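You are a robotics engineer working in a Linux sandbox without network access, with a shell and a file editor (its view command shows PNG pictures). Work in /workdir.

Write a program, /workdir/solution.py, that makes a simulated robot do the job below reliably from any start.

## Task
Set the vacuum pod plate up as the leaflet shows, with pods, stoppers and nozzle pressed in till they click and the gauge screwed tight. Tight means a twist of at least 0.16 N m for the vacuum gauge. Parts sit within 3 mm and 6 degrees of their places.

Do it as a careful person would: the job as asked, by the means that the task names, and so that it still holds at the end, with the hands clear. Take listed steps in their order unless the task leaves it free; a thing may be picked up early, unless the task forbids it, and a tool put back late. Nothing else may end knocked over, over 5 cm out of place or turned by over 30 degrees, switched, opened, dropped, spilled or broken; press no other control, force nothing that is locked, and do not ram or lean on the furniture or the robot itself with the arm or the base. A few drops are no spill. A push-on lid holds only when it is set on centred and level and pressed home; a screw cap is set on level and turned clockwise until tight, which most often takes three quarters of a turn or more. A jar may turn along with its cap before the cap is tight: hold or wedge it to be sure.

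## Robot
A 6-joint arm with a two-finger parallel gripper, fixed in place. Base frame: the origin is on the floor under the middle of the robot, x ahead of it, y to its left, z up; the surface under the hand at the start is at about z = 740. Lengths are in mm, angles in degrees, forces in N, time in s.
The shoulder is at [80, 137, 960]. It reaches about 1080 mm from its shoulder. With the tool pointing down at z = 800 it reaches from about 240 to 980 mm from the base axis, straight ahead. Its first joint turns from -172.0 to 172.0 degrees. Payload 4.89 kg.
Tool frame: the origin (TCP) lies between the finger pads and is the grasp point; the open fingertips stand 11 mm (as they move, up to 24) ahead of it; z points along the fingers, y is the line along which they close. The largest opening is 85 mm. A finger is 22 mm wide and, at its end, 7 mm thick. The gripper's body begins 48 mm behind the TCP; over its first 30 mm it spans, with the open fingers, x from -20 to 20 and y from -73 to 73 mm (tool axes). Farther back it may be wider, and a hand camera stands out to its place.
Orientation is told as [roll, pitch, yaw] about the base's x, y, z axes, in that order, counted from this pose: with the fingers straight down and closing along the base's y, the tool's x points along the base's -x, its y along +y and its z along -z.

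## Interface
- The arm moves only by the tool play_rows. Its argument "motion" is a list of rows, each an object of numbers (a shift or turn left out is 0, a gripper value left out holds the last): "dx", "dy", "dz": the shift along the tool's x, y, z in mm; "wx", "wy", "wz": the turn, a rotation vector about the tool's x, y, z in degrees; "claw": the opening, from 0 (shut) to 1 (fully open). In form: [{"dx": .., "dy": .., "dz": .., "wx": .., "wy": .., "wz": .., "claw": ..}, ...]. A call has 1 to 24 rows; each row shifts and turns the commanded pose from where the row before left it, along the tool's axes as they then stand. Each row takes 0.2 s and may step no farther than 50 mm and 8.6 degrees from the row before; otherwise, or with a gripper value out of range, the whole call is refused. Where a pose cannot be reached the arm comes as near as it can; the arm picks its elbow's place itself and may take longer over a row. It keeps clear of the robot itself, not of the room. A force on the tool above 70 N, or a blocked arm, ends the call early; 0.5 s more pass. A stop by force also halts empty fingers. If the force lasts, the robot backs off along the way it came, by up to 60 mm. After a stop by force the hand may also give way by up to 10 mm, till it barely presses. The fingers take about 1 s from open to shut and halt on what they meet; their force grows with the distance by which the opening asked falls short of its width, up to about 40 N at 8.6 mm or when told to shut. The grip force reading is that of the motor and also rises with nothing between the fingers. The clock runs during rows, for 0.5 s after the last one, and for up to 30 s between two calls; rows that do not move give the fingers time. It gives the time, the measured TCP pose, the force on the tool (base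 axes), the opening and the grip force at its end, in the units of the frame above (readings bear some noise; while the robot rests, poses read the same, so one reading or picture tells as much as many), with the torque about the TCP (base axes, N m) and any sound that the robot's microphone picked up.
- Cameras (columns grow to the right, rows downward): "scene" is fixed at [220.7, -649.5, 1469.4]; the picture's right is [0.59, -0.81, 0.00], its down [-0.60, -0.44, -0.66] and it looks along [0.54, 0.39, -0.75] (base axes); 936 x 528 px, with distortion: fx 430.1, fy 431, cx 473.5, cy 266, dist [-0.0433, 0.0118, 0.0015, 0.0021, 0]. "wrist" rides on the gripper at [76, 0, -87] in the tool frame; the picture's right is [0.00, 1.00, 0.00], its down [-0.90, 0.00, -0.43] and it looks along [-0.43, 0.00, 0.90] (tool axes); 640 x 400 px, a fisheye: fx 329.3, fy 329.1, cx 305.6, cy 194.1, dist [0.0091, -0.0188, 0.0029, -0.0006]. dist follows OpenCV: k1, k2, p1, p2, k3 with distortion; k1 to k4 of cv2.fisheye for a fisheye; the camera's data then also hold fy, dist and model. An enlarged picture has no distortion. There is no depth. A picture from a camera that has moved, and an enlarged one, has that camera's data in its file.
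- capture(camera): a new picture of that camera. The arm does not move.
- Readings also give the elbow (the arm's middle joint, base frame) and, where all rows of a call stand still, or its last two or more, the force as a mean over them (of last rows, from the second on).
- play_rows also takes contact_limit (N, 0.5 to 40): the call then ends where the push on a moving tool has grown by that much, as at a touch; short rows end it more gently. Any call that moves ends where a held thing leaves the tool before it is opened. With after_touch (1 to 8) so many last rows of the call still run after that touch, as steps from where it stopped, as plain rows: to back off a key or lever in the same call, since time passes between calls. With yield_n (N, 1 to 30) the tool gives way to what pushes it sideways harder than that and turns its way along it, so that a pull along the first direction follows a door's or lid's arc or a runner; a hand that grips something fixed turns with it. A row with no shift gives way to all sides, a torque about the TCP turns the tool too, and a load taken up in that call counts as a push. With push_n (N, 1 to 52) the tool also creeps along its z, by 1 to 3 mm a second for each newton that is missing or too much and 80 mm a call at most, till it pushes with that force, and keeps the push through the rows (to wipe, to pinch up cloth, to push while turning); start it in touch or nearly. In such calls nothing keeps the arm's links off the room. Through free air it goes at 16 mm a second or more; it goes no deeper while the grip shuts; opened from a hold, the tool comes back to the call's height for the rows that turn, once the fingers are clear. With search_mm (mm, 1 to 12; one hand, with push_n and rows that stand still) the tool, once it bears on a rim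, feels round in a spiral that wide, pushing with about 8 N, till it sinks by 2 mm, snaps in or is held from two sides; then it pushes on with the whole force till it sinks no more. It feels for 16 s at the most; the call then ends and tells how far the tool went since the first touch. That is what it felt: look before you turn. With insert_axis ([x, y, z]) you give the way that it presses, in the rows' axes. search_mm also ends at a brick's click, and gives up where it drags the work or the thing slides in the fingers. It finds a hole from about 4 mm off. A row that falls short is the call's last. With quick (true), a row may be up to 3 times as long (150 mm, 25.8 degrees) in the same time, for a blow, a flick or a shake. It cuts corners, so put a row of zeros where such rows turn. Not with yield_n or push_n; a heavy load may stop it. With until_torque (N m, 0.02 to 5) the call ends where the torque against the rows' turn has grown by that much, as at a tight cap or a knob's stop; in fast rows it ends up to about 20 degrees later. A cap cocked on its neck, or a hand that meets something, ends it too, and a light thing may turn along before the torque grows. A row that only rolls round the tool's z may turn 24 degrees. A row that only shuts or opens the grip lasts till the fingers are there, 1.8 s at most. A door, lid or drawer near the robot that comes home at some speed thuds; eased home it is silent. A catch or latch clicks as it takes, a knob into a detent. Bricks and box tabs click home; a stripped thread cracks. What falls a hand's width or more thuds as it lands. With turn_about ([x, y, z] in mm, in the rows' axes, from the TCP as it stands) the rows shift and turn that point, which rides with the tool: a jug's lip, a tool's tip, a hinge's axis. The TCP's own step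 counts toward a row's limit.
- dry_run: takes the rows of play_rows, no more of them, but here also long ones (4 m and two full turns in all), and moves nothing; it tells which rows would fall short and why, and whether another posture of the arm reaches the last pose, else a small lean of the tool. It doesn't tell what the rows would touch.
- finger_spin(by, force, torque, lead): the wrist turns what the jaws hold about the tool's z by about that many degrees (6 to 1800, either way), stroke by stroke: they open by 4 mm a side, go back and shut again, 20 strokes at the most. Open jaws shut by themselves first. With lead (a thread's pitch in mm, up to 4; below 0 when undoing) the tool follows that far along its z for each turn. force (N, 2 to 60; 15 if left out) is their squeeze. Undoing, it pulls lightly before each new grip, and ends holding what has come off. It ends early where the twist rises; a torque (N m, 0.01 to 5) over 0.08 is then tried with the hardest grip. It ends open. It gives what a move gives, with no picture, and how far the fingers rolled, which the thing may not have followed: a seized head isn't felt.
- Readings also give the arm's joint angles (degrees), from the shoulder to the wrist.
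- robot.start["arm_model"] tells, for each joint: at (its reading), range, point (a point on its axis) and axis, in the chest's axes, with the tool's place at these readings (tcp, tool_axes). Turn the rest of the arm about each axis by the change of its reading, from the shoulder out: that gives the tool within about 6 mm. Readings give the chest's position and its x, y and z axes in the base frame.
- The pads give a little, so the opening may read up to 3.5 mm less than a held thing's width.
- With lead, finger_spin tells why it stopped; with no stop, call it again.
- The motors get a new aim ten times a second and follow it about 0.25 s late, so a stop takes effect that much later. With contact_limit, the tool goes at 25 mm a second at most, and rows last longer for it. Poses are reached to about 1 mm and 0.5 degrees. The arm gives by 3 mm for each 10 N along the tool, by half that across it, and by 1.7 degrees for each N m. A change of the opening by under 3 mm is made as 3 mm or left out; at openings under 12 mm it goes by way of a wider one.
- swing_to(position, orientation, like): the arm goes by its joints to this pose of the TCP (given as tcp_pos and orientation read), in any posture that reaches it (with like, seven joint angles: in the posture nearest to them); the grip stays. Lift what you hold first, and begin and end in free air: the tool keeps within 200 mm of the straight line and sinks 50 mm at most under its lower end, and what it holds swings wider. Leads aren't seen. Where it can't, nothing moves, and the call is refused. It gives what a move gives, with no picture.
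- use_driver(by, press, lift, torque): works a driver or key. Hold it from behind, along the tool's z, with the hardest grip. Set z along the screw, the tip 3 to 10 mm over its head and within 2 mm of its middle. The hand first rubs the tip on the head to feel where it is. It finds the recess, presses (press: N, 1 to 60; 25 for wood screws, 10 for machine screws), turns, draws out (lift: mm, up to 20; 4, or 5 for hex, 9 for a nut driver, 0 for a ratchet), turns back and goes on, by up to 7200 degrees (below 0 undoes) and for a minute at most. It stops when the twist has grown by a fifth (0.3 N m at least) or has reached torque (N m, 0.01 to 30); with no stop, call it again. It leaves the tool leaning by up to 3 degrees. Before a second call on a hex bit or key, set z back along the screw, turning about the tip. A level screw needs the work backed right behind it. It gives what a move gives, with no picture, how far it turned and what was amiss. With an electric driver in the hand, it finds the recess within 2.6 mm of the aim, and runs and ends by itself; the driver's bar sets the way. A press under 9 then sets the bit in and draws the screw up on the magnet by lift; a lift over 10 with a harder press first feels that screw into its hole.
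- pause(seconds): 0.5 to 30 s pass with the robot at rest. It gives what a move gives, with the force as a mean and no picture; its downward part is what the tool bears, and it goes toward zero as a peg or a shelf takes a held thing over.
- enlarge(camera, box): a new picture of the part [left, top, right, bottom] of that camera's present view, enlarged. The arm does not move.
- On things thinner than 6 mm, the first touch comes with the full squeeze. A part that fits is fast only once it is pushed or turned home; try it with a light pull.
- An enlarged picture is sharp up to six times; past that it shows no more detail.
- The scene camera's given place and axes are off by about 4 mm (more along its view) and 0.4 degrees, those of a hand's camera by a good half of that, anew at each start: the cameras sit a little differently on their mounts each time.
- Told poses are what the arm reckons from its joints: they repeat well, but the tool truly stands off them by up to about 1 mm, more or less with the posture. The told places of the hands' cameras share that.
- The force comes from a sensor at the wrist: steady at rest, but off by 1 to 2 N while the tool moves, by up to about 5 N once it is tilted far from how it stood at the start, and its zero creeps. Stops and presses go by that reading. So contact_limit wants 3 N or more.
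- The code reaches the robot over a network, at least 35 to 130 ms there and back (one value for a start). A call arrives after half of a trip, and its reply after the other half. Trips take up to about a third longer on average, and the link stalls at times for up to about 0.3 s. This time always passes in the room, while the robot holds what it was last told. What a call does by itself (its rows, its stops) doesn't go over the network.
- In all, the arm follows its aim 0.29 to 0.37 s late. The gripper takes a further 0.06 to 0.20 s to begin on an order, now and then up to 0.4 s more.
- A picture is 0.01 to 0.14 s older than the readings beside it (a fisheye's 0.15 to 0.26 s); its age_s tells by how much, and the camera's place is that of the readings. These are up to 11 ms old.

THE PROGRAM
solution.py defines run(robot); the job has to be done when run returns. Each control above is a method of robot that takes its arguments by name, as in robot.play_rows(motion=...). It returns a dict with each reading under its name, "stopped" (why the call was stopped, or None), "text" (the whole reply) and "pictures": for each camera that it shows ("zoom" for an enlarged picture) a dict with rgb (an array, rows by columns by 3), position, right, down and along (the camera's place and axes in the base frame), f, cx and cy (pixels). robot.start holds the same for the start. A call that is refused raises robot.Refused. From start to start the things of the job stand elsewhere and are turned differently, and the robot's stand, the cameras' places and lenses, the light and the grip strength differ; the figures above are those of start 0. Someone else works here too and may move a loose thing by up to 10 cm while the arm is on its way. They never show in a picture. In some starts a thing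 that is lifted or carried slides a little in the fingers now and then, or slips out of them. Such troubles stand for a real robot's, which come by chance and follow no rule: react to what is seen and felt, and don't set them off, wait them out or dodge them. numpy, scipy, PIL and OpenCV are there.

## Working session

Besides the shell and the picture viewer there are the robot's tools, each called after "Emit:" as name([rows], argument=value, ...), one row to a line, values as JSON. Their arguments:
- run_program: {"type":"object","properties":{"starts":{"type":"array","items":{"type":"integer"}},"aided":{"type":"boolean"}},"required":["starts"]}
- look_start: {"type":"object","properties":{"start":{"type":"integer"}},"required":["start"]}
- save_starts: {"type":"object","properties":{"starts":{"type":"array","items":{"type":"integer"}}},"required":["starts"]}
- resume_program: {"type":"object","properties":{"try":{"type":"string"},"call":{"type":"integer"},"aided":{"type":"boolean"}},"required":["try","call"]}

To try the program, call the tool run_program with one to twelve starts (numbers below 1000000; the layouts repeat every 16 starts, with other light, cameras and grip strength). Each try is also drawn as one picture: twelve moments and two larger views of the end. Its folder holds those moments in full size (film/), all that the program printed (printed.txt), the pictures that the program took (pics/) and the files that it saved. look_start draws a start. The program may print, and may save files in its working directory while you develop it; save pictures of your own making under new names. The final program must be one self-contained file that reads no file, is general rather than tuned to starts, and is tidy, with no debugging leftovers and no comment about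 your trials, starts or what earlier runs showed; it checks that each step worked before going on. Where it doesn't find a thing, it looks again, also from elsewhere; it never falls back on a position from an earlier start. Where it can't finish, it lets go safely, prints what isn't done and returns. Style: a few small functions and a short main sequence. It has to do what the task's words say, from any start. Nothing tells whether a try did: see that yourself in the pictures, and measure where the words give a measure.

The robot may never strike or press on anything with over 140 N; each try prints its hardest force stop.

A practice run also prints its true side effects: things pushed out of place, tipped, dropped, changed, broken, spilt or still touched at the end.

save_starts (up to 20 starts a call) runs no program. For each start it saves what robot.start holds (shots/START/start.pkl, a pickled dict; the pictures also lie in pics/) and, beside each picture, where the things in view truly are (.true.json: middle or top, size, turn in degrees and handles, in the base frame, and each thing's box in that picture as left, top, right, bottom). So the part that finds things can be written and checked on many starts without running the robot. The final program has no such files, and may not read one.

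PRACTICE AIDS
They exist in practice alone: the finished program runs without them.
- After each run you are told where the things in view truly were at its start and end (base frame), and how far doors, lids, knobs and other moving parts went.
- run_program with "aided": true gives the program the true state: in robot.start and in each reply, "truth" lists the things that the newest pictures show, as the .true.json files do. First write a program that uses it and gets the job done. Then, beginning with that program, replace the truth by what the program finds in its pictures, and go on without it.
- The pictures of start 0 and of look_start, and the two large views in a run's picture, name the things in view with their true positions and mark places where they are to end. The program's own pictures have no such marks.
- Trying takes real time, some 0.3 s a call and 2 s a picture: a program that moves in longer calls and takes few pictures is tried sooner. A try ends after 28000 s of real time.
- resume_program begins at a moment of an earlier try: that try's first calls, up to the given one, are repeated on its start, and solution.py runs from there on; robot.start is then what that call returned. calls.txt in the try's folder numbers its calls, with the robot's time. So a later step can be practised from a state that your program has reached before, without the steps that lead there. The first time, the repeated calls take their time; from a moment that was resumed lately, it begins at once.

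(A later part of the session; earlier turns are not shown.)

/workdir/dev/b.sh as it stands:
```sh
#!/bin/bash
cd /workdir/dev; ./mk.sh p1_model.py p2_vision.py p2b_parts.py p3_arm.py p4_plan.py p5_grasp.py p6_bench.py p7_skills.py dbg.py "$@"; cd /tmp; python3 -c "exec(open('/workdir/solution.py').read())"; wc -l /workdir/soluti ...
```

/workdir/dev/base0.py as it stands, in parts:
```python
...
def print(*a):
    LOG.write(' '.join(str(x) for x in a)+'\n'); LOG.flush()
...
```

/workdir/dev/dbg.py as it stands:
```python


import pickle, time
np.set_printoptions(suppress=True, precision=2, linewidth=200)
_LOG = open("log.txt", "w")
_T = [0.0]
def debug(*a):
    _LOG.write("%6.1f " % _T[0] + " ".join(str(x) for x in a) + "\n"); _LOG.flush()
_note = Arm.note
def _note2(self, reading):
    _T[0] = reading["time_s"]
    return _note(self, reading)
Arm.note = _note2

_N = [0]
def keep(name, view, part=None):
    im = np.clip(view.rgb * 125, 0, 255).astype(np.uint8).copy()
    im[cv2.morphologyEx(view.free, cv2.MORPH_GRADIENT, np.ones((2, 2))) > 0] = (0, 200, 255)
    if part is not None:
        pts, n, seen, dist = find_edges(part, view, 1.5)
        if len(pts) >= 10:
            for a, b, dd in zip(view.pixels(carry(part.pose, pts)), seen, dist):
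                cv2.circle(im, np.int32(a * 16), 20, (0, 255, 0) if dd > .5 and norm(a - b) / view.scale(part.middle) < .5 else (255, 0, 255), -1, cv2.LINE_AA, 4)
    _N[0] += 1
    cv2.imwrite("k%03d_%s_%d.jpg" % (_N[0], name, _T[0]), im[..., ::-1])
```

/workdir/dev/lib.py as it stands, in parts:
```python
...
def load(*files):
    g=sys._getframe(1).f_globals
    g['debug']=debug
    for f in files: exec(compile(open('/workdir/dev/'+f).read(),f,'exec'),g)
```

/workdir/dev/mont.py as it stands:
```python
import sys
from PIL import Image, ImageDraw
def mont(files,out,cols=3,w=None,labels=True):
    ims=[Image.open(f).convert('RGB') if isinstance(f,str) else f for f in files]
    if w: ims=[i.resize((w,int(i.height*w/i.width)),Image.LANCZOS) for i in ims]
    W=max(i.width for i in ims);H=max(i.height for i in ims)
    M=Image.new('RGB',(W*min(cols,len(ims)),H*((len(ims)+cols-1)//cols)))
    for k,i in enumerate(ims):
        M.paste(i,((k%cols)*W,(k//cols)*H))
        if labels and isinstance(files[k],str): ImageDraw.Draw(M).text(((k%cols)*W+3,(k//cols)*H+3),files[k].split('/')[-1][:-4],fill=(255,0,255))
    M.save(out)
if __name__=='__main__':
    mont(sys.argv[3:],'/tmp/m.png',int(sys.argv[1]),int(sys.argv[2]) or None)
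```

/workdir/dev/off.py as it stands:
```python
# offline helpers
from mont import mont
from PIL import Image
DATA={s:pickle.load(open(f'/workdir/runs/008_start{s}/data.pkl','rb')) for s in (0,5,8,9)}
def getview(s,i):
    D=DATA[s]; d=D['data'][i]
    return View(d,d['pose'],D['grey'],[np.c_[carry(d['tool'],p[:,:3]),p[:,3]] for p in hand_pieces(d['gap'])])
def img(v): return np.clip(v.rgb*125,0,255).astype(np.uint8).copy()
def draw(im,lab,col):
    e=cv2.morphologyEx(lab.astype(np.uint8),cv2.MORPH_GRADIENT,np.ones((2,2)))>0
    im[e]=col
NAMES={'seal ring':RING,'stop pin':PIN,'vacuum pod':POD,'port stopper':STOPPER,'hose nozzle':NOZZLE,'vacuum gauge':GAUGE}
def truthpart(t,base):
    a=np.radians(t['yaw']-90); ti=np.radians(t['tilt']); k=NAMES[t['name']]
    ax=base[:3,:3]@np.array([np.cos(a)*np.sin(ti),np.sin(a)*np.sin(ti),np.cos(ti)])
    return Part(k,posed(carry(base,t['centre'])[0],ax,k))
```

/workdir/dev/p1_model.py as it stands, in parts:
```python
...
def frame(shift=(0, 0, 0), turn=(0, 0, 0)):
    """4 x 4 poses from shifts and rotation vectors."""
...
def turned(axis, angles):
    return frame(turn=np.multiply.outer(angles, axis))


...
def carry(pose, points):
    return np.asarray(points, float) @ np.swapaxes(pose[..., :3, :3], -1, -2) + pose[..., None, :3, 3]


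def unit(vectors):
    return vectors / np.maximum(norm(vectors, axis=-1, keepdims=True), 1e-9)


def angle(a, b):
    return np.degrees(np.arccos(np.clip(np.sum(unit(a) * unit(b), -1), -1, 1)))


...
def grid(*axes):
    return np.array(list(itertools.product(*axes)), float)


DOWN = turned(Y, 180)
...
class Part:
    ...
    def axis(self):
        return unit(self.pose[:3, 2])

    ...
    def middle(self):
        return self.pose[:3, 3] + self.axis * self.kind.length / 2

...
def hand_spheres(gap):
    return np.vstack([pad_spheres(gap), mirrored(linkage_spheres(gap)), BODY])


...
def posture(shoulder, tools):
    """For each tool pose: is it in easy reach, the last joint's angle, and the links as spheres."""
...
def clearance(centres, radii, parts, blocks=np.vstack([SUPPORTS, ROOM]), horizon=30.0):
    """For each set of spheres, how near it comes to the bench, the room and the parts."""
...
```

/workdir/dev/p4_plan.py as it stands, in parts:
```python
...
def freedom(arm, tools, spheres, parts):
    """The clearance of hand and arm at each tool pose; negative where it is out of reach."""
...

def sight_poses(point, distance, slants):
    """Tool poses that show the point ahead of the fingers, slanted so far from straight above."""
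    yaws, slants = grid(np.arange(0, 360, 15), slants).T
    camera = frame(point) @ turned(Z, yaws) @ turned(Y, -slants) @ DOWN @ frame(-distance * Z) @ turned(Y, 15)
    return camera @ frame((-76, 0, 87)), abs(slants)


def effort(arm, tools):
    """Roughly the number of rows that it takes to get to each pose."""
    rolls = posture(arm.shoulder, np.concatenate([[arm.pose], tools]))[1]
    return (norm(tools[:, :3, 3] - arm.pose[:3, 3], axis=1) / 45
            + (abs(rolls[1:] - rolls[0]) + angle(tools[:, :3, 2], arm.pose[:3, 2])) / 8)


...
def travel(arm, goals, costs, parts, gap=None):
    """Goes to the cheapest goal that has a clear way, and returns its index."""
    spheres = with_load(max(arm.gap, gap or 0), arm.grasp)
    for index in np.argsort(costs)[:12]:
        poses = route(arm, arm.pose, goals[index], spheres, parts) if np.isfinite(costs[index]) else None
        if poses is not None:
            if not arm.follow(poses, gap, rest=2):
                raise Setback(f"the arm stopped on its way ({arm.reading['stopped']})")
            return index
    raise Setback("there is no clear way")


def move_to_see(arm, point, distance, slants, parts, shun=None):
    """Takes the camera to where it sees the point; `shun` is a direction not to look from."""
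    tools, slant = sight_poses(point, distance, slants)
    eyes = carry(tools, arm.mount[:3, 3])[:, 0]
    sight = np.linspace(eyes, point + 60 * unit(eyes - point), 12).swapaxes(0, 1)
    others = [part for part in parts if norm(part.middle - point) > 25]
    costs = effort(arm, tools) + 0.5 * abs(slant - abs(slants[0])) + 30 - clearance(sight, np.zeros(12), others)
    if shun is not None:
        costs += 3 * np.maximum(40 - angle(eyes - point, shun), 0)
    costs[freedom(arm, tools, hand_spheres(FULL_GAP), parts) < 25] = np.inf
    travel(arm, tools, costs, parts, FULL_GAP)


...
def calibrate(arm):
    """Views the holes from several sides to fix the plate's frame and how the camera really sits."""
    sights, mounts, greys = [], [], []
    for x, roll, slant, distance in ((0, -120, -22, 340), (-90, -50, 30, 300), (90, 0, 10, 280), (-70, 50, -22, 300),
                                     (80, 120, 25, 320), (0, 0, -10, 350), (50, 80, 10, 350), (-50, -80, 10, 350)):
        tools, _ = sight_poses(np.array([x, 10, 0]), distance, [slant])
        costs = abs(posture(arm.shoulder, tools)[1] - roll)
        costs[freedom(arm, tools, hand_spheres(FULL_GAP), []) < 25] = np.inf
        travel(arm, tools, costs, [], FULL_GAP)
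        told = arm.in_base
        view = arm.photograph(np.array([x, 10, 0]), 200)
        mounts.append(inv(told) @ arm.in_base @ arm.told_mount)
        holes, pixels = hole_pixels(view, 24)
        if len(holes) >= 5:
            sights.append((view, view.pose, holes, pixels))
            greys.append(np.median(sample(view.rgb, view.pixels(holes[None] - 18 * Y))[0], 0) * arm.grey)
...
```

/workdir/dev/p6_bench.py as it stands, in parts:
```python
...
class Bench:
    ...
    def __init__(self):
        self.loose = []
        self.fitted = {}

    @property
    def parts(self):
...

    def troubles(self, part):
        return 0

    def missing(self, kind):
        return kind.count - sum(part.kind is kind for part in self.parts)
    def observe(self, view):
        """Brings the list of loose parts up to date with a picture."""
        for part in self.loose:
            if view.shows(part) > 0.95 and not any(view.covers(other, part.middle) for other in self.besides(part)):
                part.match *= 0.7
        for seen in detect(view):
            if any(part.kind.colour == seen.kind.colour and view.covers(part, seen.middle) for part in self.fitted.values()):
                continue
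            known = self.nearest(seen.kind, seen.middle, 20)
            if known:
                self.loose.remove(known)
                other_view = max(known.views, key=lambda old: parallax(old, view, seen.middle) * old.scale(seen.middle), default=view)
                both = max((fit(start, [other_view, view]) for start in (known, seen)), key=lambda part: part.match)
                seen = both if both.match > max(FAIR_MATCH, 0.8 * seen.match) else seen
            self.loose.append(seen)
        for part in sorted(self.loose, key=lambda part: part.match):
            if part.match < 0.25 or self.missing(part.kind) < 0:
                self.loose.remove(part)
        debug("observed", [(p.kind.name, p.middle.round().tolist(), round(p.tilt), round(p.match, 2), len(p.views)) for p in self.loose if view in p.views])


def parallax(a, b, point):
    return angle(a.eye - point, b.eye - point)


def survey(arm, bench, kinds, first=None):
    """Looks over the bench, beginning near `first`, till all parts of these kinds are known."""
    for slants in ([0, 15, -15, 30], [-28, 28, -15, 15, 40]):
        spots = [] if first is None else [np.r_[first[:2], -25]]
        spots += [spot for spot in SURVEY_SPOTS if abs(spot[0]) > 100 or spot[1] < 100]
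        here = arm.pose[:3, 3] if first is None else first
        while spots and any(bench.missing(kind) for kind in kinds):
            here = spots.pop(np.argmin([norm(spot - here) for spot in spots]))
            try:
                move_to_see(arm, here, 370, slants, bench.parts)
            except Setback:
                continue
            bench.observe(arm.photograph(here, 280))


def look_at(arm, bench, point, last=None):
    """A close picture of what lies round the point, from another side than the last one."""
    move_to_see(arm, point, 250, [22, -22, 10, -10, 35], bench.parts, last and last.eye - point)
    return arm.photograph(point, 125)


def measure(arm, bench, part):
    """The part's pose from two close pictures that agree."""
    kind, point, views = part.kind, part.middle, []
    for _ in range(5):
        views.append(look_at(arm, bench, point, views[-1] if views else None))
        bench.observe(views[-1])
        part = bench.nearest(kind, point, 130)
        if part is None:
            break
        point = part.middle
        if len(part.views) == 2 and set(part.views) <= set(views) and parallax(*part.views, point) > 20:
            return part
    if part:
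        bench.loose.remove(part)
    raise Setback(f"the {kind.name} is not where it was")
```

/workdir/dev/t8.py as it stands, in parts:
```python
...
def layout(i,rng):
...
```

```bash
cd /workdir/runs/009_start1; ls | head -80; cut -c1-260 log.txt
```

```text
calls.txt
film
film.png
k001_held_100.jpg
k002_check_200.jpg
k003_check_200.jpg
k004_held_223.jpg
k005_check_239.jpg
k006_check_239.jpg
k007_held_259.jpg
k008_held_262.jpg
k009_held_287.jpg
k010_check_303.jpg
k011_check_303.jpg
k012_held_327.jpg
k013_check_343.jpg
k014_check_343.jpg
k015_held_368.jpg
k016_check_383.jpg
k017_check_383.jpg
k018_held_422.jpg
k019_check_437.jpg
k020_check_437.jpg
log.txt
pics
printed.txt
solution.py
  17.5 calibrated [ 0.24  0.47  0.79 -0.16 -0.1   0.03 11.02 -4.34  0.67  0.11] 5 [10, 7, 8, 10, 8] 0.11 [128.12 121.77 109.77]
  19.6 observed [('stopper', [224.0, 29.0, -14.0], 1, 0.84, 1), ('pin', [-240.0, -55.0, 11.0], 4, 0.94, 1)]
  24.7 observed [('pod', [-229.0, -112.0, -0.0], 1, 0.9, 1), ('ring', [228.0, -125.0, -28.0], 2, 0.82, 1)]
  28.3 observed [('pod', [-331.0, -127.0, -2.0], 0, 0.91, 1), ('pod', [-230.0, -112.0, -2.0], 1, 0.89, 2), ('pin', [-241.0, -55.0, 10.0], 1, 0.83, 2)]
  33.7 observed [('pod', [-331.0, -127.0, -1.0], 0, 0.84, 2), ('pod', [-230.0, -112.0, -1.0], 1, 0.82, 2), ('pod', [-260.0, 105.0, 3.0], 1, 0.9, 1), ('pin', [-300.0, -55.0, 13.0], 1, 0.85, 1), ('pin', [-240.0, -55.0, 10.0], 0, 0.81, 2), ('pin', [-360.0, -55.0,
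  39.3 observed [('pod', [-260.0, 105.0, 3.0], 0, 0.86, 2), ('pod', [-351.0, 104.0, 2.0], 0, 0.85, 1), ('pin', [-300.0, -55.0, 11.0], 0, 0.85, 2)]
  45.2 observed [('pod', [-350.0, 104.0, 4.0], 2, 0.78, 2), ('pod', [-260.0, 105.0, 4.0], 0, 0.69, 2), ('pin', [-360.0, -56.0, 11.0], 1, 0.83, 2)]
  50.2 observed [('pod', [-351.0, 105.0, 3.0], 0, 0.85, 2), ('pod', [-260.0, 105.0, 3.0], 0, 0.82, 2), ('pod', [-331.0, -128.0, -1.0], 0, 0.7, 2), ('pin', [-240.0, -55.0, 11.0], 1, 0.8, 2), ('pin', [-300.0, -55.0, 11.0], 0, 0.84, 2), ('pin', [-361.0, -56.0, 9.
  56.4 observed [('pod', [-331.0, -127.0, -1.0], 0, 0.86, 2), ('pin', [-360.0, -55.0, 10.0], 1, 0.81, 2), ('pin', [-301.0, -56.0, 11.0], 0, 0.87, 2), ('pin', [-240.0, -55.0, 11.0], 0, 0.85, 2)]
  63.6 observed [('ring', [240.0, -28.0, -27.0], 2, 0.86, 1), ('ring', [325.0, -114.0, -25.0], 3, 0.85, 1), ('gauge', [392.0, -151.0, -12.0], 1, 0.84, 1), ('ring', [226.0, -126.0, -24.0], 2, 0.81, 2)]
  67.2 observed [('stopper', [363.0, -56.0, -14.0], 3, 0.85, 1), ('stopper', [225.0, 29.0, -14.0], 2, 0.85, 2), ('ring', [396.0, 39.0, -26.0], 3, 0.8, 1), ('ring', [240.0, -30.0, -25.0], 2, 0.86, 2), ('ring', [325.0, -115.0, -24.0], 3, 0.79, 2), ('ring', [226.
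  72.9 observed [('stopper', [225.0, 29.0, -14.0], 1, 0.84, 2), ('nozzle', [505.0, 147.0, -27.0], 90, 0.77, 1), ('ring', [240.0, -30.0, -24.0], 1, 0.81, 2)]
  72.9 missing []
  72.9 STEP gauge (128, -62)
  77.9 observed [('stopper', [363.0, -56.0, -14.0], 1, 0.85, 2), ('ring', [325.0, -115.0, -24.0], 1, 0.79, 2), ('gauge', [393.0, -151.0, -13.0], 1, 0.79, 2)]
  86.0 observed [('stopper', [363.0, -55.0, -15.0], 1, 0.9, 2), ('ring', [325.0, -114.0, -24.0], 1, 0.89, 2), ('gauge', [393.0, -150.0, -13.0], 0, 0.9, 2)]
  89.2 pick gauge [ 393.06 -150.44  -12.93] 0 slant 0 47 cost 3.4 tool [-0. -0. -1.]
  90.2   check 0.88 [-0.36  0.13  0.11] 0.2 1.0
  96.3   grip 0.3 46.4 42.6 [0.1, -0.3, 0.3]
 100.5   holes 2 [ 0.56 -0.29  0.  ] [[0.3, -0.0], [0.8, -0.6]]
 100.5   in hand 0.82 1 [0.32 0.24 0.16] [ 0.26 -0.08  0.  ] gap 46.4
 105.4   lowered 9.1 [-0.76  0.16  4.14] [-0.3, -0.1, 0.3] stopped in row 7: the force on the tool changed by as much as was asked; the commanded pose now lies on the row's line, as far along as the tool got
 153.2   spun cp_pos: [558.2, -188.0, 820.6] | orientation: [-0.1, 0.4, 180.0] | contact_force: [-0.4, -0.3, -0.5] | mean force: [-0.27, -0.24, -0.45] | wrist_torque: [0.04, -0.06, -0.01] | finger_gap: 68.3 | grip_force: 0.1 | joint angles: [-35.4, 21.3, 0.0, 
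 193.2   spun  -119.0] | contact_force: [0.6, -0.1, -0.4] | mean force: [0.53, -0.14, -0.39] | wrist_torque: [0.03, 0.1, 0.0] | finger_gap: 68.3 | grip_force: 0.1 | joint angles: [-35.6, 21.2, 0.0, 117.6, 139.4, 89.4, 83.4] | elbow: [189.1, -84.0, 1356.1] | ch
 200.5   checked gauge 0.86 [ 0.12  0.11 -0.62] 0.3
 200.5 STEP stopper (65, 25)
 202.6 observed [('stopper', [225.0, 29.0, -14.0], 1, 0.84, 2), ('ring', [240.0, -29.0, -24.0], 1, 0.81, 2)]
 208.7 observed [('stopper', [225.0, 29.0, -14.0], 0, 0.79, 2), ('stopper', [363.0, -56.0, -14.0], 1, 0.79, 2), ('ring', [240.0, -29.0, -24.0], 0, 0.76, 2)]
 213.4 pick stopper [224.83  29.44 -14.25] 0 slant 0 20 cost 4.8 tool [ 0. -0. -1.]
 214.7   check 0.84 [ 0.06  0.22 -0.01] 0.1 1.0
 220.2   grip -0.2 19.7 43.6 [0.2, -0.1, 0.5]
 223.7   holes 6 [0.24 0.16 0.  ] [[0.3, 0.1], [0.2, 0.0], [0.2, 0.3], [0.2, 0.2], [0.3, 0.1], [0.2, 0.2]]
 223.7   in hand 0.67 10 [ 0.05  0.29 -0.59] [-0.24  0.31 -0.  ] gap 19.7
 229.6   lowered -12.6 [-0.25 -0.05  1.4 ] [0.1, -0.2, 0.4] stopped in row 8: the force on the tool changed by as much as was asked; the commanded pose now lies on the row's line, as far along as the tool got
 231.5   push 1.3 [-4.4, 1.9, 21.0] snap
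 232.7   eased 1.3 [0.5, -1.0, -0.3]
 239.8   checked stopper 0.85 [-0.04 -0.01 -0.18] 1.3
 239.8 STEP stopper (65, -60)
 242.4 observed [('stopper', [363.0, -56.0, -14.0], 0, 0.79, 2), ('ring', [325.0, -114.0, -24.0], 2, 0.88, 2), ('ring', [240.0, -30.0, -24.0], 1, 0.76, 2), ('ring', [395.0, 38.0, -25.0], 1, 0.79, 2)]
 247.2 observed [('stopper', [363.0, -56.0, -14.0], 0, 0.76, 2), ('ring', [395.0, 38.0, -24.0], 1, 0.79, 2), ('ring', [325.0, -115.0, -24.0], 1, 0.74, 2)]
 251.2 pick stopper [363.12 -55.73 -14.11] 0 slant 0 25 cost 4.7 tool [ 0.  0. -1.]
 252.2   check 0.83 [-0.1   0.33  0.05] 0.4 1.0
 257.8   grip -0.8 24.8 44.1 [0.1, -0.2, 0.4]
 259.3 SETBACK there is no clear way
 259.3   in hand 0.67 10 [ 0.75  0.26 -0.8 ] [0.15 0.16 0.  ] gap 24.8
 262.1   in hand 0.68 10 [ 0.09 -0.01 -0.12] [-0.1  -0.36 -0.  ] gap 24.8
 265.6   set down [ 199.91 -264.63  -22.98] 0 dz -1.0 stopped in row 7: the force on the tool changed by as much as was asked; the commanded pose now lies on the row's line, as far along as the tool got [0.0, -0.3, 0.2]
 268.5 STEP stopper (65, -60)
 270.1 observed [('stopper', [200.0, -265.0, -25.0], 1, 0.83, 2)]
 272.7 observed [('stopper', [200.0, -265.0, -24.0], 1, 0.82, 2), ('ring', [226.0, -126.0, -25.0], 1, 0.82, 2)]
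 276.6 pick stopper [ 200.05 -264.69  -23.64] 1 slant 0 20 cost 5.2 tool [-0.    0.01 -1.  ]
 277.5   check 0.85 [-0.07  0.13  0.1 ] 0.4 1.0
 283.1   grip -0.6 19.7 43.3 [0.4, -0.3, 0.2]
 287.0   holes 4 [ 0.22 -0.31  0.  ] [[0.2, -0.3], [0.3, -0.4], [0.2, -0.0], [0.1, -0.5]]
 287.0   in hand 0.75 1 [ 0.06  0.15 -0.44] [0.61 0.05 0.  ] gap 19.7
 292.7   lowered -13.2 [-0.3   0.54  0.75] [0.4, -0.1, 0.8] stopped in row 8: the force on the tool changed by as much as was asked; the commanded pose now lies on the row's line, as far along as the tool got
 294.7   push 1.2 [-4.1, 2.5, 24.1] snap
 295.8   eased 1.1 [2.9, -2.5, -2.0]
 303.6   checked stopper 0.91 [ 0.13  0.08 -0.21] 0.4
 303.6 STEP pod (-95, 25)
 306.7 observed [('pod', [-260.0, 105.0, 3.0], 0, 0.81, 2), ('pod', [-350.0, 105.0, 4.0], 0, 0.85, 2)]
 312.0 observed [('pod', [-350.0, 105.0, 4.0], 0, 0.9, 2), ('pod', [-260.0, 105.0, 4.0], 0, 0.78, 2)]
 317.0 pick pod [-260.17  104.92    3.56] 0 slant 0 52 cost 3.1 tool [ 0. -0. -1.]
 318.0   check 0.92 [-0.33  0.13 -0.45] 0.1 1.0
 324.2   grip 0.1 51.6 42.8 [-0.2, 0.0, 2.8]
 327.9   holes 5 [ 0.21 -0.32  0.  ] [[0.3, -0.3], [0.0, -0.4], [0.2, -0.1], [0.0, -0.7], [0.5, -0.1]]
 327.9   in hand 0.94 1 [-0.15  0.26  0.57] [-0.13 -0.19 -0.  ] gap 51.6
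 333.5   lowered -12.7 [-0.3   0.38  1.35] [-0.2, 0.0, 0.5] stopped in row 9: the force on the tool changed by as much as was asked; the commanded pose now lies on the row's line, as far along as the tool got
 335.4   push 1.2 [-3.6, 2.5, 20.2] snap
 336.5   eased 1.2 [2.0, 1.0, 0.1]
 343.6   checked pod 0.8 [ 0.29 -0.05  0.46] 0.2
 343.6 STEP pod (-15, 25)
 345.9 observed [('pod', [-229.0, -112.0, -1.0], 0, 0.74, 2), ('pod', [-331.0, -127.0, -2.0], 0, 0.86, 2), ('pin', [-240.0, -55.0, 10.0], 0, 0.84, 2), ('pin', [-299.0, -53.0, 12.0], 3, 0.8, 2)]
 350.9 observed [('pod', [-230.0, -112.0, -1.0], 1, 0.75, 2), ('pod', [-331.0, -127.0, -1.0], 0, 0.9, 2), ('pin', [-300.0, -54.0, 10.0], 2, 0.84, 2), ('pin', [-240.0, -55.0, 10.0], 1, 0.84, 2)]
 356.7 pick pod [-229.8  -112.16   -0.8 ] 1 slant 0 52 cost 3.3 tool [ 0.01 -0.01 -1.  ]
 357.6   check 0.87 [-0.39  0.3   0.02] 0.7 1.0
 364.0   grip -0.4 51.3 43.1 [-0.1, -0.5, 0.5]
 368.7   holes 4 [ 0.14 -0.16  0.  ] [[0.1, -0.2], [0.1, -0.1], [0.4, -0.1], [0.2, -0.2]]
 368.7   in hand 0.89 1 [ 0.04  0.06 -0.33] [0.65 0.24 0.  ] gap 51.3
 374.2   lowered -12.6 [0.1  0.2  1.36] [-0.4, 0.1, 5.5] None
 376.2   push 1.3 [-4.4, 4.4, 26.0] snap
 377.3   eased 1.2 [2.2, 2.4, 0.4]
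 383.2   checked pod 0.93 [-0.09 -0.04 -0.41] 0.3
 383.2 STEP pod (-95, -60)
 386.1 observed [('pod', [-331.0, -127.0, -1.0], 0, 0.85, 2), ('pin', [-300.0, -55.0, 10.0], 0, 0.87, 2), ('pin', [-360.0, -55.0, 9.0], 0, 0.86, 2)]
 389.4 observed [('pod', [-331.0, -127.0, -1.0], 0, 0.85, 2), ('pin', [-300.0, -55.0, 10.0], 0, 0.87, 2), ('pin', [-360.0, -55.0, 9.0], 1, 0.86, 2)]
 392.6 observed [('pod', [-331.0, -127.0, -1.0], 0, 0.85, 2), ('pin', [-300.0, -55.0, 10.0], 0, 0.89, 2), ('pin', [-360.0, -55.0, 9.0], 0, 0.86, 2)]
 396.5 observed [('pod', [-331.0, -127.0, -0.0], 0, 0.91, 2), ('pin', [-300.0, -55.0, 10.0], 0, 0.89, 2), ('pin', [-360.0, -55.0, 10.0], 0, 0.86, 2)]
 401.5 observed [('pod', [-331.0, -127.0, -0.0], 0, 0.9, 2), ('pin', [-240.0, -55.0, 10.0], 0, 0.85, 2), ('pin', [-360.0, -55.0, 10.0], 0, 0.89, 2), ('pin', [-300.0, -55.0, 10.0], 0, 0.85, 2)]
 411.0 pick pod [-331.05 -127.02   -0.25] 0 slant 0 52 cost 3.1 tool [-0.01 -0.   -1.  ]
 411.9   check 0.87 [-0.03 -0.1  -0.52] 0.6 1.0
 418.2   grip -0.2 51.6 42.9 [0.6, 0.3, 1.0]
 422.7   holes 3 [ 0.48 -0.05  0.  ] [[0.5, -0.1], [0.5, -0.2], [0.6, 0.0]]
 422.7   in hand 0.88 1 [-0.62  0.42  0.32] [-0.76  0.2  -0.  ] gap 51.6
 428.2   lowered -12.6 [-0.1   0.28  1.4 ] [0.5, 0.3, 1.5] stopped in row 8: the force on the tool changed by as much as was asked; the commanded pose now lies on the row's line, as far along as the tool got
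 430.1   push 1.5 [-5.6, 2.2, 22.0] snap
 431.3   eased 1.5 [2.6, 2.2, 0.7]
 437.1   checked pod 0.9 [0.14 0.1  0.02] 0.2
 437.1 STEP pod (-15, -60)
 439.8 observed [('pod', [-350.0, 105.0, 3.0], 0, 0.87, 2), ('pin', [-360.0, -55.0, 10.0], 0, 0.86, 2)]
 442.8 observed [('pod', [-350.0, 105.0, 4.0], 0, 0.86, 2), ('pin', [-360.0, -55.0, 10.0], 0, 0.84, 2)]
 445.8 observed [('pod', [-350.0, 105.0, 4.0], 0, 0.87, 2), ('pin', [-360.0, -55.0, 10.0], 0, 0.85, 2)]
 448.7 observed [('pod', [-350.0, 105.0, 4.0], 0, 0.87, 2), ('pin', [-360.0, -55.0, 10.0], 0, 0.83, 2)]
 452.0 observed [('pod', [-350.0, 105.0, 3.0], 0, 0.87, 2), ('pin', [-360.0, -55.0, 10.0], 0, 0.84, 2)]
 452.0 SETBACK the pod is not where it was
 452.0 STEP pod (-15, -60)
 455.5 observed [('pod', [-349.0, 104.0, 3.0], 3, 0.79, 1), ('pin', [-360.0, -56.0, 11.0], 1, 0.85, 2)]
 463.5 observed [('pod', [-350.0, 105.0, 3.0], 2, 0.78, 2), ('pin', [-360.0, -55.0, 10.0], 0, 0.88, 2)]
 466.3 observed [('pod', [-350.0, 105.0, 3.0], 2, 0.78, 2), ('pin', [-360.0, -55.0, 11.0], 0, 0.85, 2)]
 469.4 observed [('pod', [-350.0, 105.0, 3.0], 1, 0.78, 2), ('pin', [-360.0, -55.0, 10.0], 0, 0.88, 2)]
 472.1 observed [('pod', [-350.0, 105.0, 3.0], 1, 0.79, 2), ('pin', [-360.0, -55.0, 10.0], 0, 0.85, 2)]
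 475.1 observed [('pod', [-350.0, 105.0, 3.0], 1, 0.78, 2), ('pin', [-360.0, -55.0, 11.0], 0, 0.85, 2)]
 475.1 SETBACK the pod is not where it was
 475.1 STEP pod (-15, -60)
 478.9 observed [('pod', [-349.0, 104.0, 3.0], 5, 0.77, 1), ('pin', [-360.0, -56.0, 10.0], 1, 0.85, 2)]
 487.5 observed [('pod', [-350.0, 104.0, 3.0], 2, 0.78, 2), ('pin', [-360.0, -55.0, 11.0], 0, 0.9, 2)]
 490.4 observed [('pod', [-350.0, 105.0, 3.0], 1, 0.78, 2), ('pin', [-360.0, -55.0, 10.0], 0, 0.86, 2)]
 493.2 observed [('pod', [-350.0, 105.0, 3.0], 1, 0.78, 2), ('pin', [-360.0, -55.0, 10.0], 0, 0.86, 2)]
 496.3 observed [('pod', [-350.0, 105.0, 3.0], 0, 0.78, 2), ('pin', [-360.0, -55.0, 10.0], 0, 0.82, 2)]
 499.4 observed [('pod', [-350.0, 105.0, 3.0], 0, 0.78, 2), ('pin', [-360.0, -55.0, 10.0], 0, 0.85, 2)]
 499.4 SETBACK the pod is not where it was
 499.4 STEP pod (-15, -60)
 502.9 observed [('pod', [-349.0, 105.0, 3.0], 2, 0.78, 1), ('pin', [-360.0, -55.0, 11.0], 1, 0.85, 2)]
 511.2 observed [('pod', [-350.0, 105.0, 3.0], 1, 0.78, 2), ('pin', [-360.0, -55.0, 11.0], 0, 0.86, 2)]
 514.0 observed [('pod', [-350.0, 105.0, 3.0], 0, 0.77, 2), ('pin', [-360.0, -55.0, 11.0], 0, 0.83, 2)]
 516.8 observed [('pod', [-350.0, 105.0, 3.0], 0, 0.77, 2), ('pin', [-360.0, -55.0, 10.0], 0, 0.87, 2)]
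 519.5 observed [('pod', [-350.0, 105.0, 3.0], 1, 0.77, 2), ('pin', [-360.0, -55.0, 11.0], 0, 0.82, 2)]
 522.7 observed [('pod', [-350.0, 105.0, 3.0], 1, 0.77, 2), ('pin', [-360.0, -55.0, 11.0], 0, 0.84, 2)]
 522.7 SETBACK the pod is not where it was
 522.7 STEP pod (-15, -60)
 526.2 observed [('pod', [-350.0, 104.0, 2.0], 2, 0.79, 1), ('pin', [-360.0, -56.0, 11.0], 1, 0.85, 2)]
 534.4 observed [('pod', [-350.0, 104.0, 3.0], 2, 0.79, 2), ('pin', [-360.0, -55.0, 11.0], 0, 0.89, 2)]
 537.3 observed [('pod', [-350.0, 105.0, 3.0], 1, 0.78, 2), ('pin', [-360.0, -55.0, 10.0], 0, 0.84, 2)]
 540.1 observed [('pod', [-350.0, 105.0, 3.0], 0, 0.78, 2), ('pin', [-360.0, -55.0, 10.0], 0, 0.9, 2)]
 542.8 observed [('pod', [-350.0, 105.0, 3.0], 0, 0.78, 2), ('pin', [-360.0, -55.0, 11.0], 0, 0.84, 2)]
 546.0 observed [('pod', [-350.0, 105.0, 3.0], 0, 0.78, 2), ('pin', [-360.0, -55.0, 11.0], 0, 0.89, 2)]
 546.0 SETBACK the pod is not where it was
```

View /workdir/runs/009_start1/film.png

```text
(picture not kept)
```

```bash
cd /workdir/runs/009_start1; python3 ../../dev/mont.py 4 400 k001* k004* k007* k009* k012* k002* k005* k013*; cat /workdir/dev/lib.py /workdir/dev/t8.py; grep -n "finger_spin" calls.txt | cut -c1-300
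```

```text
import pickle,sys,time
import numpy as np
np.set_printoptions(suppress=True, precision=2, linewidth=200)
def debug(*a): print(*a)
def load(*files):
    g=sys._getframe(1).f_globals
    g['debug']=debug
    for f in files: exec(compile(open('/workdir/dev/'+f).read(),f,'exec'),g)
from lib import *
load('p1_model.py','p2_vision.py','p2b_parts.py','p3_arm.py','p4_plan.py','p5_grasp.py','off.py')
import truth
class A: pass
def layout(i,rng):
    c,u,v=truth.frame(i); P=from_axes(u,v,Z,c+777*Z); base=inv(P)
    st=pickle.load(open(f'/workdir/shots/{i}/start.pkl','rb'))
    arm=A(); arm.shoulder=carry(base,np.add(st["chest position"], st["arm_model"]["point"][0]))[0]
    arm.pose=rolled(arm.shoulder,np.array([0,-100,150.]),-Z,0.); arm.gap=85; arm.grasp=None
    parts=[]
    for t in truth.things(i)+truth.things(i,'wrist'):
        if t['name'] in NAMES:
            t=dict(t)
            if t['name']!='seal ring': t['yaw']=rng.uniform(0,360)
            else: t['tilt']=0; t['centre']=list(t['centre'][:2])+[754]
            p=truthpart(t,base)
            if all(norm(p.middle-q.middle)>4 for q in parts): parts.append(p)
    return arm,parts
if __name__=='__main__':
  for k in KINDS:
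    G=grasps(k); print(k.name,len(G),sorted({(int(round(g.slant)),g.width,flattest_rest(g)[0]) for g in G if g.slant%20<11},key=lambda x:(x[1],x[0])))
  rng=np.random.default_rng(int(sys.argv[1]))
  for i in range(16):
    arm,parts=layout(i,rng); print(i,arm.shoulder.round())
    for k in KINDS:
      for p in [p for p in parts if p.kind is k]:
        others=[q for q in parts if q is not p]; t0=time.time()
        o=seating_options(arm,p,others) if is_upright(p) else []
        if not o:
            o=righting_options(arm,p,others)
            if o:
                c,tool,g=min(o,key=lambda x:x[0]); pl,cs=resting_options(arm,g,others)
                print('   %s'%k.name,p.middle.round(),'t%d a%d'%(p.tilt,np.degrees(np.arctan2(p.axis[1],p.axis[0]))),'->',flattest_rest(g)[0],'n',len(o),'cost %.1f'%c,'w',g.width,'slant %d'%g.slant,'tool tilt %d'%angle(tool[:3,2],-Z),'ytilt %d'%np.degrees(np.arcsin(tool[2,1])),'rest %.1f'%cs.min(),'%.1fs'%(time.time()-t0))
            else: print('   NONE',k.name,p.middle.round(),'t%d a%d'%(p.tilt,np.degrees(np.arctan2(p.axis[1],p.axis[0]))))
        parts=others
52:52 153.2 s finger_spin
53:53 193.2 s finger_spin
```

View /tmp/m.png

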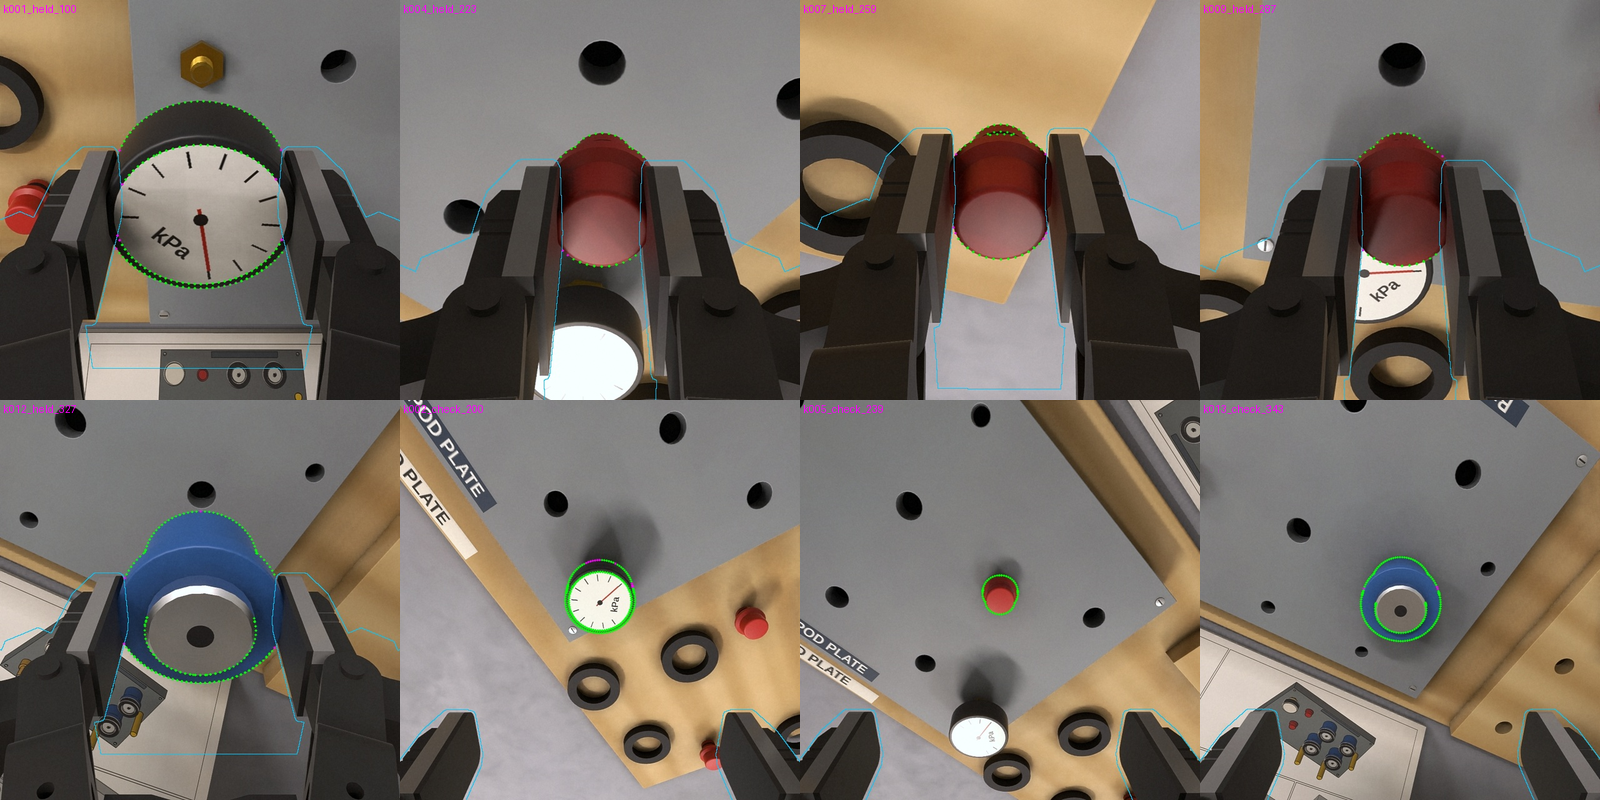

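```bash
cd /workdir/dev; python3 - <<'E'
import re
def sub(f,a,b,n=1):
    s=open(f).read(); assert s.count(a)>=1,(f,a); open(f,'w').write(s.replace(a,b) if n==0 else s.replace(a,b,n))
# viewpoints
sub('p4_plan.py','''def sight_poses(point, distance, slants):
    """Tool poses that show the point ahead of the fingers, slanted so far from straight above."""
    yaws, slants = grid(np.arange(0, 360, 15), slants).T
    camera = frame(point) @ turned(Z, yaws) @ turned(Y, -slants) @ DOWN @ frame(-distance * Z) @ turned(Y, 15)
    return camera @ frame((-76, 0, 87)), abs(slants)
''','''def sight_poses(point, distance, slant):
    """Tool poses that show the point ahead of the fingers, and how far each strays from the distance and slant."""
    yaws, slants, shares = grid(np.arange(0, 360, 15), (-45, -33, -22, -10, 0, 10, 22, 33, 45), (1, 0.8)).T
    camera = frame(point) @ turned(Z, yaws) @ turned(Y, -slants) @ DOWN @ frame(np.outer(shares, -distance * Z)) @ turned(Y, 15)
    return camera @ frame((-76, 0, 87)), 0.5 * abs(abs(slants) - slant) + 40 * (1 - shares)
''')
sub('p4_plan.py','''def move_to_see(arm, point, distance, slants, parts, shun=None):
    """Takes the camera to where it sees the point; `shun` is a direction not to look from."""
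    tools, slant = sight_poses(point, distance, slants)
''','''def move_to_see(arm, point, distance, slant, parts, earlier=()):
    """Takes the camera to where it sees the point, from another side than in the earlier views."""
    tools, strays = sight_poses(point, distance, slant)
''')
sub('p4_plan.py','''    costs = effort(arm, tools) + 0.5 * abs(slant - abs(slants[0])) + 30 - clearance(sight, np.zeros(12), others)
    if shun is not None:
        costs += 3 * np.maximum(40 - angle(eyes - point, shun), 0)
''','''    costs = effort(arm, tools) + strays + 30 - clearance(sight, np.zeros(12), others)
    for view in earlier:
        costs += 3 * np.maximum(40 - angle(eyes - point, view.eye - point), 0)
''')
sub('p4_plan.py','np.argsort(costs)[:12]','np.argsort(costs)[:30]')
sub('p4_plan.py','''((0, -120, -22, 340), (-90, -50, 30, 300), (90, 0, 10, 280), (-70, 50, -22, 300),
                                     (80, 120, 25, 320), (0, 0, -10, 350), (50, 80, 10, 350), (-50, -80, 10, 350)):
        tools, _ = sight_poses(np.array([x, 10, 0]), distance, [slant])
        costs = abs(posture(arm.shoulder, tools)[1] - roll)
''','''((0, -120, 22, 340), (-90, -50, 33, 300), (90, 0, 10, 280), (-70, 50, 22, 300),
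                                     (80, 120, 22, 320), (0, 0, 10, 350), (50, 80, 10, 350), (-50, -80, 10, 350)):
        tools, strays = sight_poses(np.array([x, 10, 0]), distance, slant)
        costs = abs(posture(arm.shoulder, tools)[1] - roll) + 5 * strays
''')
sub('p6_bench.py','for slants in ([0, 15, -15, 30], [-28, 28, -15, 15, 40]):','for slant in (0, 28):')
sub('p6_bench.py','move_to_see(arm, here, 370, slants, bench.parts)','move_to_see(arm, here, 370, slant, bench.parts)')
sub('p6_bench.py','''def look_at(arm, bench, point, last=None):
    """A close picture of what lies round the point, from another side than the last one."""
    move_to_see(arm, point, 250, [22, -22, 10, -10, 35], bench.parts, last and last.eye - point)
''','''def look_at(arm, bench, point, earlier):
    """A close picture of what lies round the point, from another side than the earlier ones."""
    move_to_see(arm, point, 250, 22, bench.parts, earlier)
''')
sub('p6_bench.py','look_at(arm, bench, point, views[-1] if views else None)','look_at(arm, bench, point, views)')
sub('p6_bench.py','parallax(*part.views, point) > 20:','parallax(*part.views, point) > 28 - 4 * len(views):')
sub('p6_bench.py','''    def troubles(self, part):
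        return 0

''','')
sub('p6_bench.py','''        self.fitted = {}
''','''        self.fitted = {}
        self.mishaps = []       # tool poses at which a grasp has failed
''')
sub('p6_bench.py','''        debug("observed", [(p.kind.name, p.middle.round().tolist(), round(p.tilt), round(p.match, 2), len(p.views)) for p in self.loose if view in p.views])
''','''        debug("observed", *[brief(p) for p in self.loose if view in p.views])
''')
E
cat >> dbg.py <<'E'

def brief(p):
    return "%s(%.0f,%.0f,%.0f t%.0f a%.0f m%.2f v%d)" % (p.kind.name, *p.middle, p.tilt, np.degrees(np.arctan2(p.axis[1], p.axis[0])) * (p.tilt > 8), p.match, len(p.views))
E
cat > t9.py <<'E'
from t8 import *
rng=np.random.default_rng(0)
for i in (1,12,6,9):
    arm,parts=layout(i,rng)
    for p in parts:
        tools,st=sight_poses(p.middle,250,22)
        ok=freedom(arm,tools,hand_spheres(85),parts)>=25
        eyes=carry(tools[ok],np.array([76,0,-87.]))[:,0]-p.middle
        par=angle(eyes[:,None],eyes[None]).max() if ok.any() else 0
        if ok.sum()<120: print(i,p.kind.name,p.middle.round(),ok.sum(),round(par))
E
python3 t9.py
```

```text
12 pod [-543.   43.  -13.] 77 57
6 nozzle [249. 229. -25.] 54 46
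9 nozzle [264. 221. -25.] 75 46
```

```bash
cd /workdir/runs/009_start1; ls pics | tail -24 | head -4; python3 - <<'E'
import json,glob,numpy as np
for f in sorted(glob.glob('pics/*.json'))[-14:]:
    d=json.load(open(f)); p=np.array(d['position'])-[725,290,781]; print(f,p.round(),round(np.degrees(np.arctan2(np.hypot(*p[:2]),p[2]))),round(d['f']))
E
cd /workdir/dev; cat > t10.py <<'E'
from t8 import *
rng=np.random.default_rng(0)
arm,parts=layout(1,rng)
pt=np.array([-350,105,3.])
tools,st=sight_poses(pt,250,22)
fr=freedom(arm,tools,hand_spheres(85),parts)
eyes=carry(tools,np.array([76,0,-87.]))[:,0]
sight = np.linspace(eyes, pt + 60 * unit(eyes - pt), 12).swapaxes(0, 1)
cl=clearance(sight, np.zeros(12), [p for p in parts if norm(p.middle-pt)>25])
for e,f,c,s in zip(eyes-pt,fr,cl,st):
    if f>=25 and s<.1: print(e.round(),round(f),round(c))
E
python3 t10.py
```

```text
278_zoom.json
278_zoom.png
280_zoom.json
280_zoom.png
pics/274_zoom.json [ 45. -82. 231.] 22 552
pics/276_zoom.json [ 46. -80. 232.] 22 552
pics/278_zoom.json [ 94.  89. 342.] 21 384
pics/280_zoom.json [ 47. -82. 230.] 22 552
pics/282_zoom.json [ 46. -81. 231.] 22 552
pics/285_zoom.json [ 46. -80. 232.] 22 552
pics/287_zoom.json [ 46. -81. 232.] 22 554
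pics/289_zoom.json [ 46. -80. 231.] 22 552
pics/291_zoom.json [ 93.  90. 342.] 21 384
pics/293_zoom.json [ 45. -82. 232.] 22 556
pics/295_zoom.json [ 46. -81. 231.] 22 552
pics/297_zoom.json [ 46. -81. 231.] 22 552
pics/299_zoom.json [ 46. -81. 231.] 22 554
pics/302_zoom.json [ 45. -81. 230.] 22 550
[139.   0. 226.] 30 30
[ 30.   0. 264.] 30 30
[136.  26. 226.] 30 30
[ 30.  -2. 264.] 30 30
[126.  51. 226.] 30 30
[ 31.  -4. 264.] 30 30
[ 32.  -5. 264.] 30 30
[ 34.  -7. 264.] 30 30
[ 35.  -7. 264.] 30 30
[ 37.  -8. 264.] 30 30
[ 39.  -7. 264.] 30 30
[ 41.  -7. 264.] 30 30
[ 43.  -5. 264.] 30 30
[ 44.  -4. 264.] 30 30
[ 45.  -2. 264.] 30 30
[ 45.   0. 264.] 30 30
[ 45.   2. 264.] 30 30
[ 44.   4. 264.] 29 30
[-14. -88. 226.] 30 30
[ 11. -99. 226.] 30 30
[  37. -102.  226.] 30 30
[ 88. -88. 226.] 30 30
[109. -72. 226.] 30 30
[126. -51. 226.] 30 30
[ 31.   4. 264.] 29 30
[136. -26. 226.] 30 30
[ 30.   2. 264.] 30 30
```

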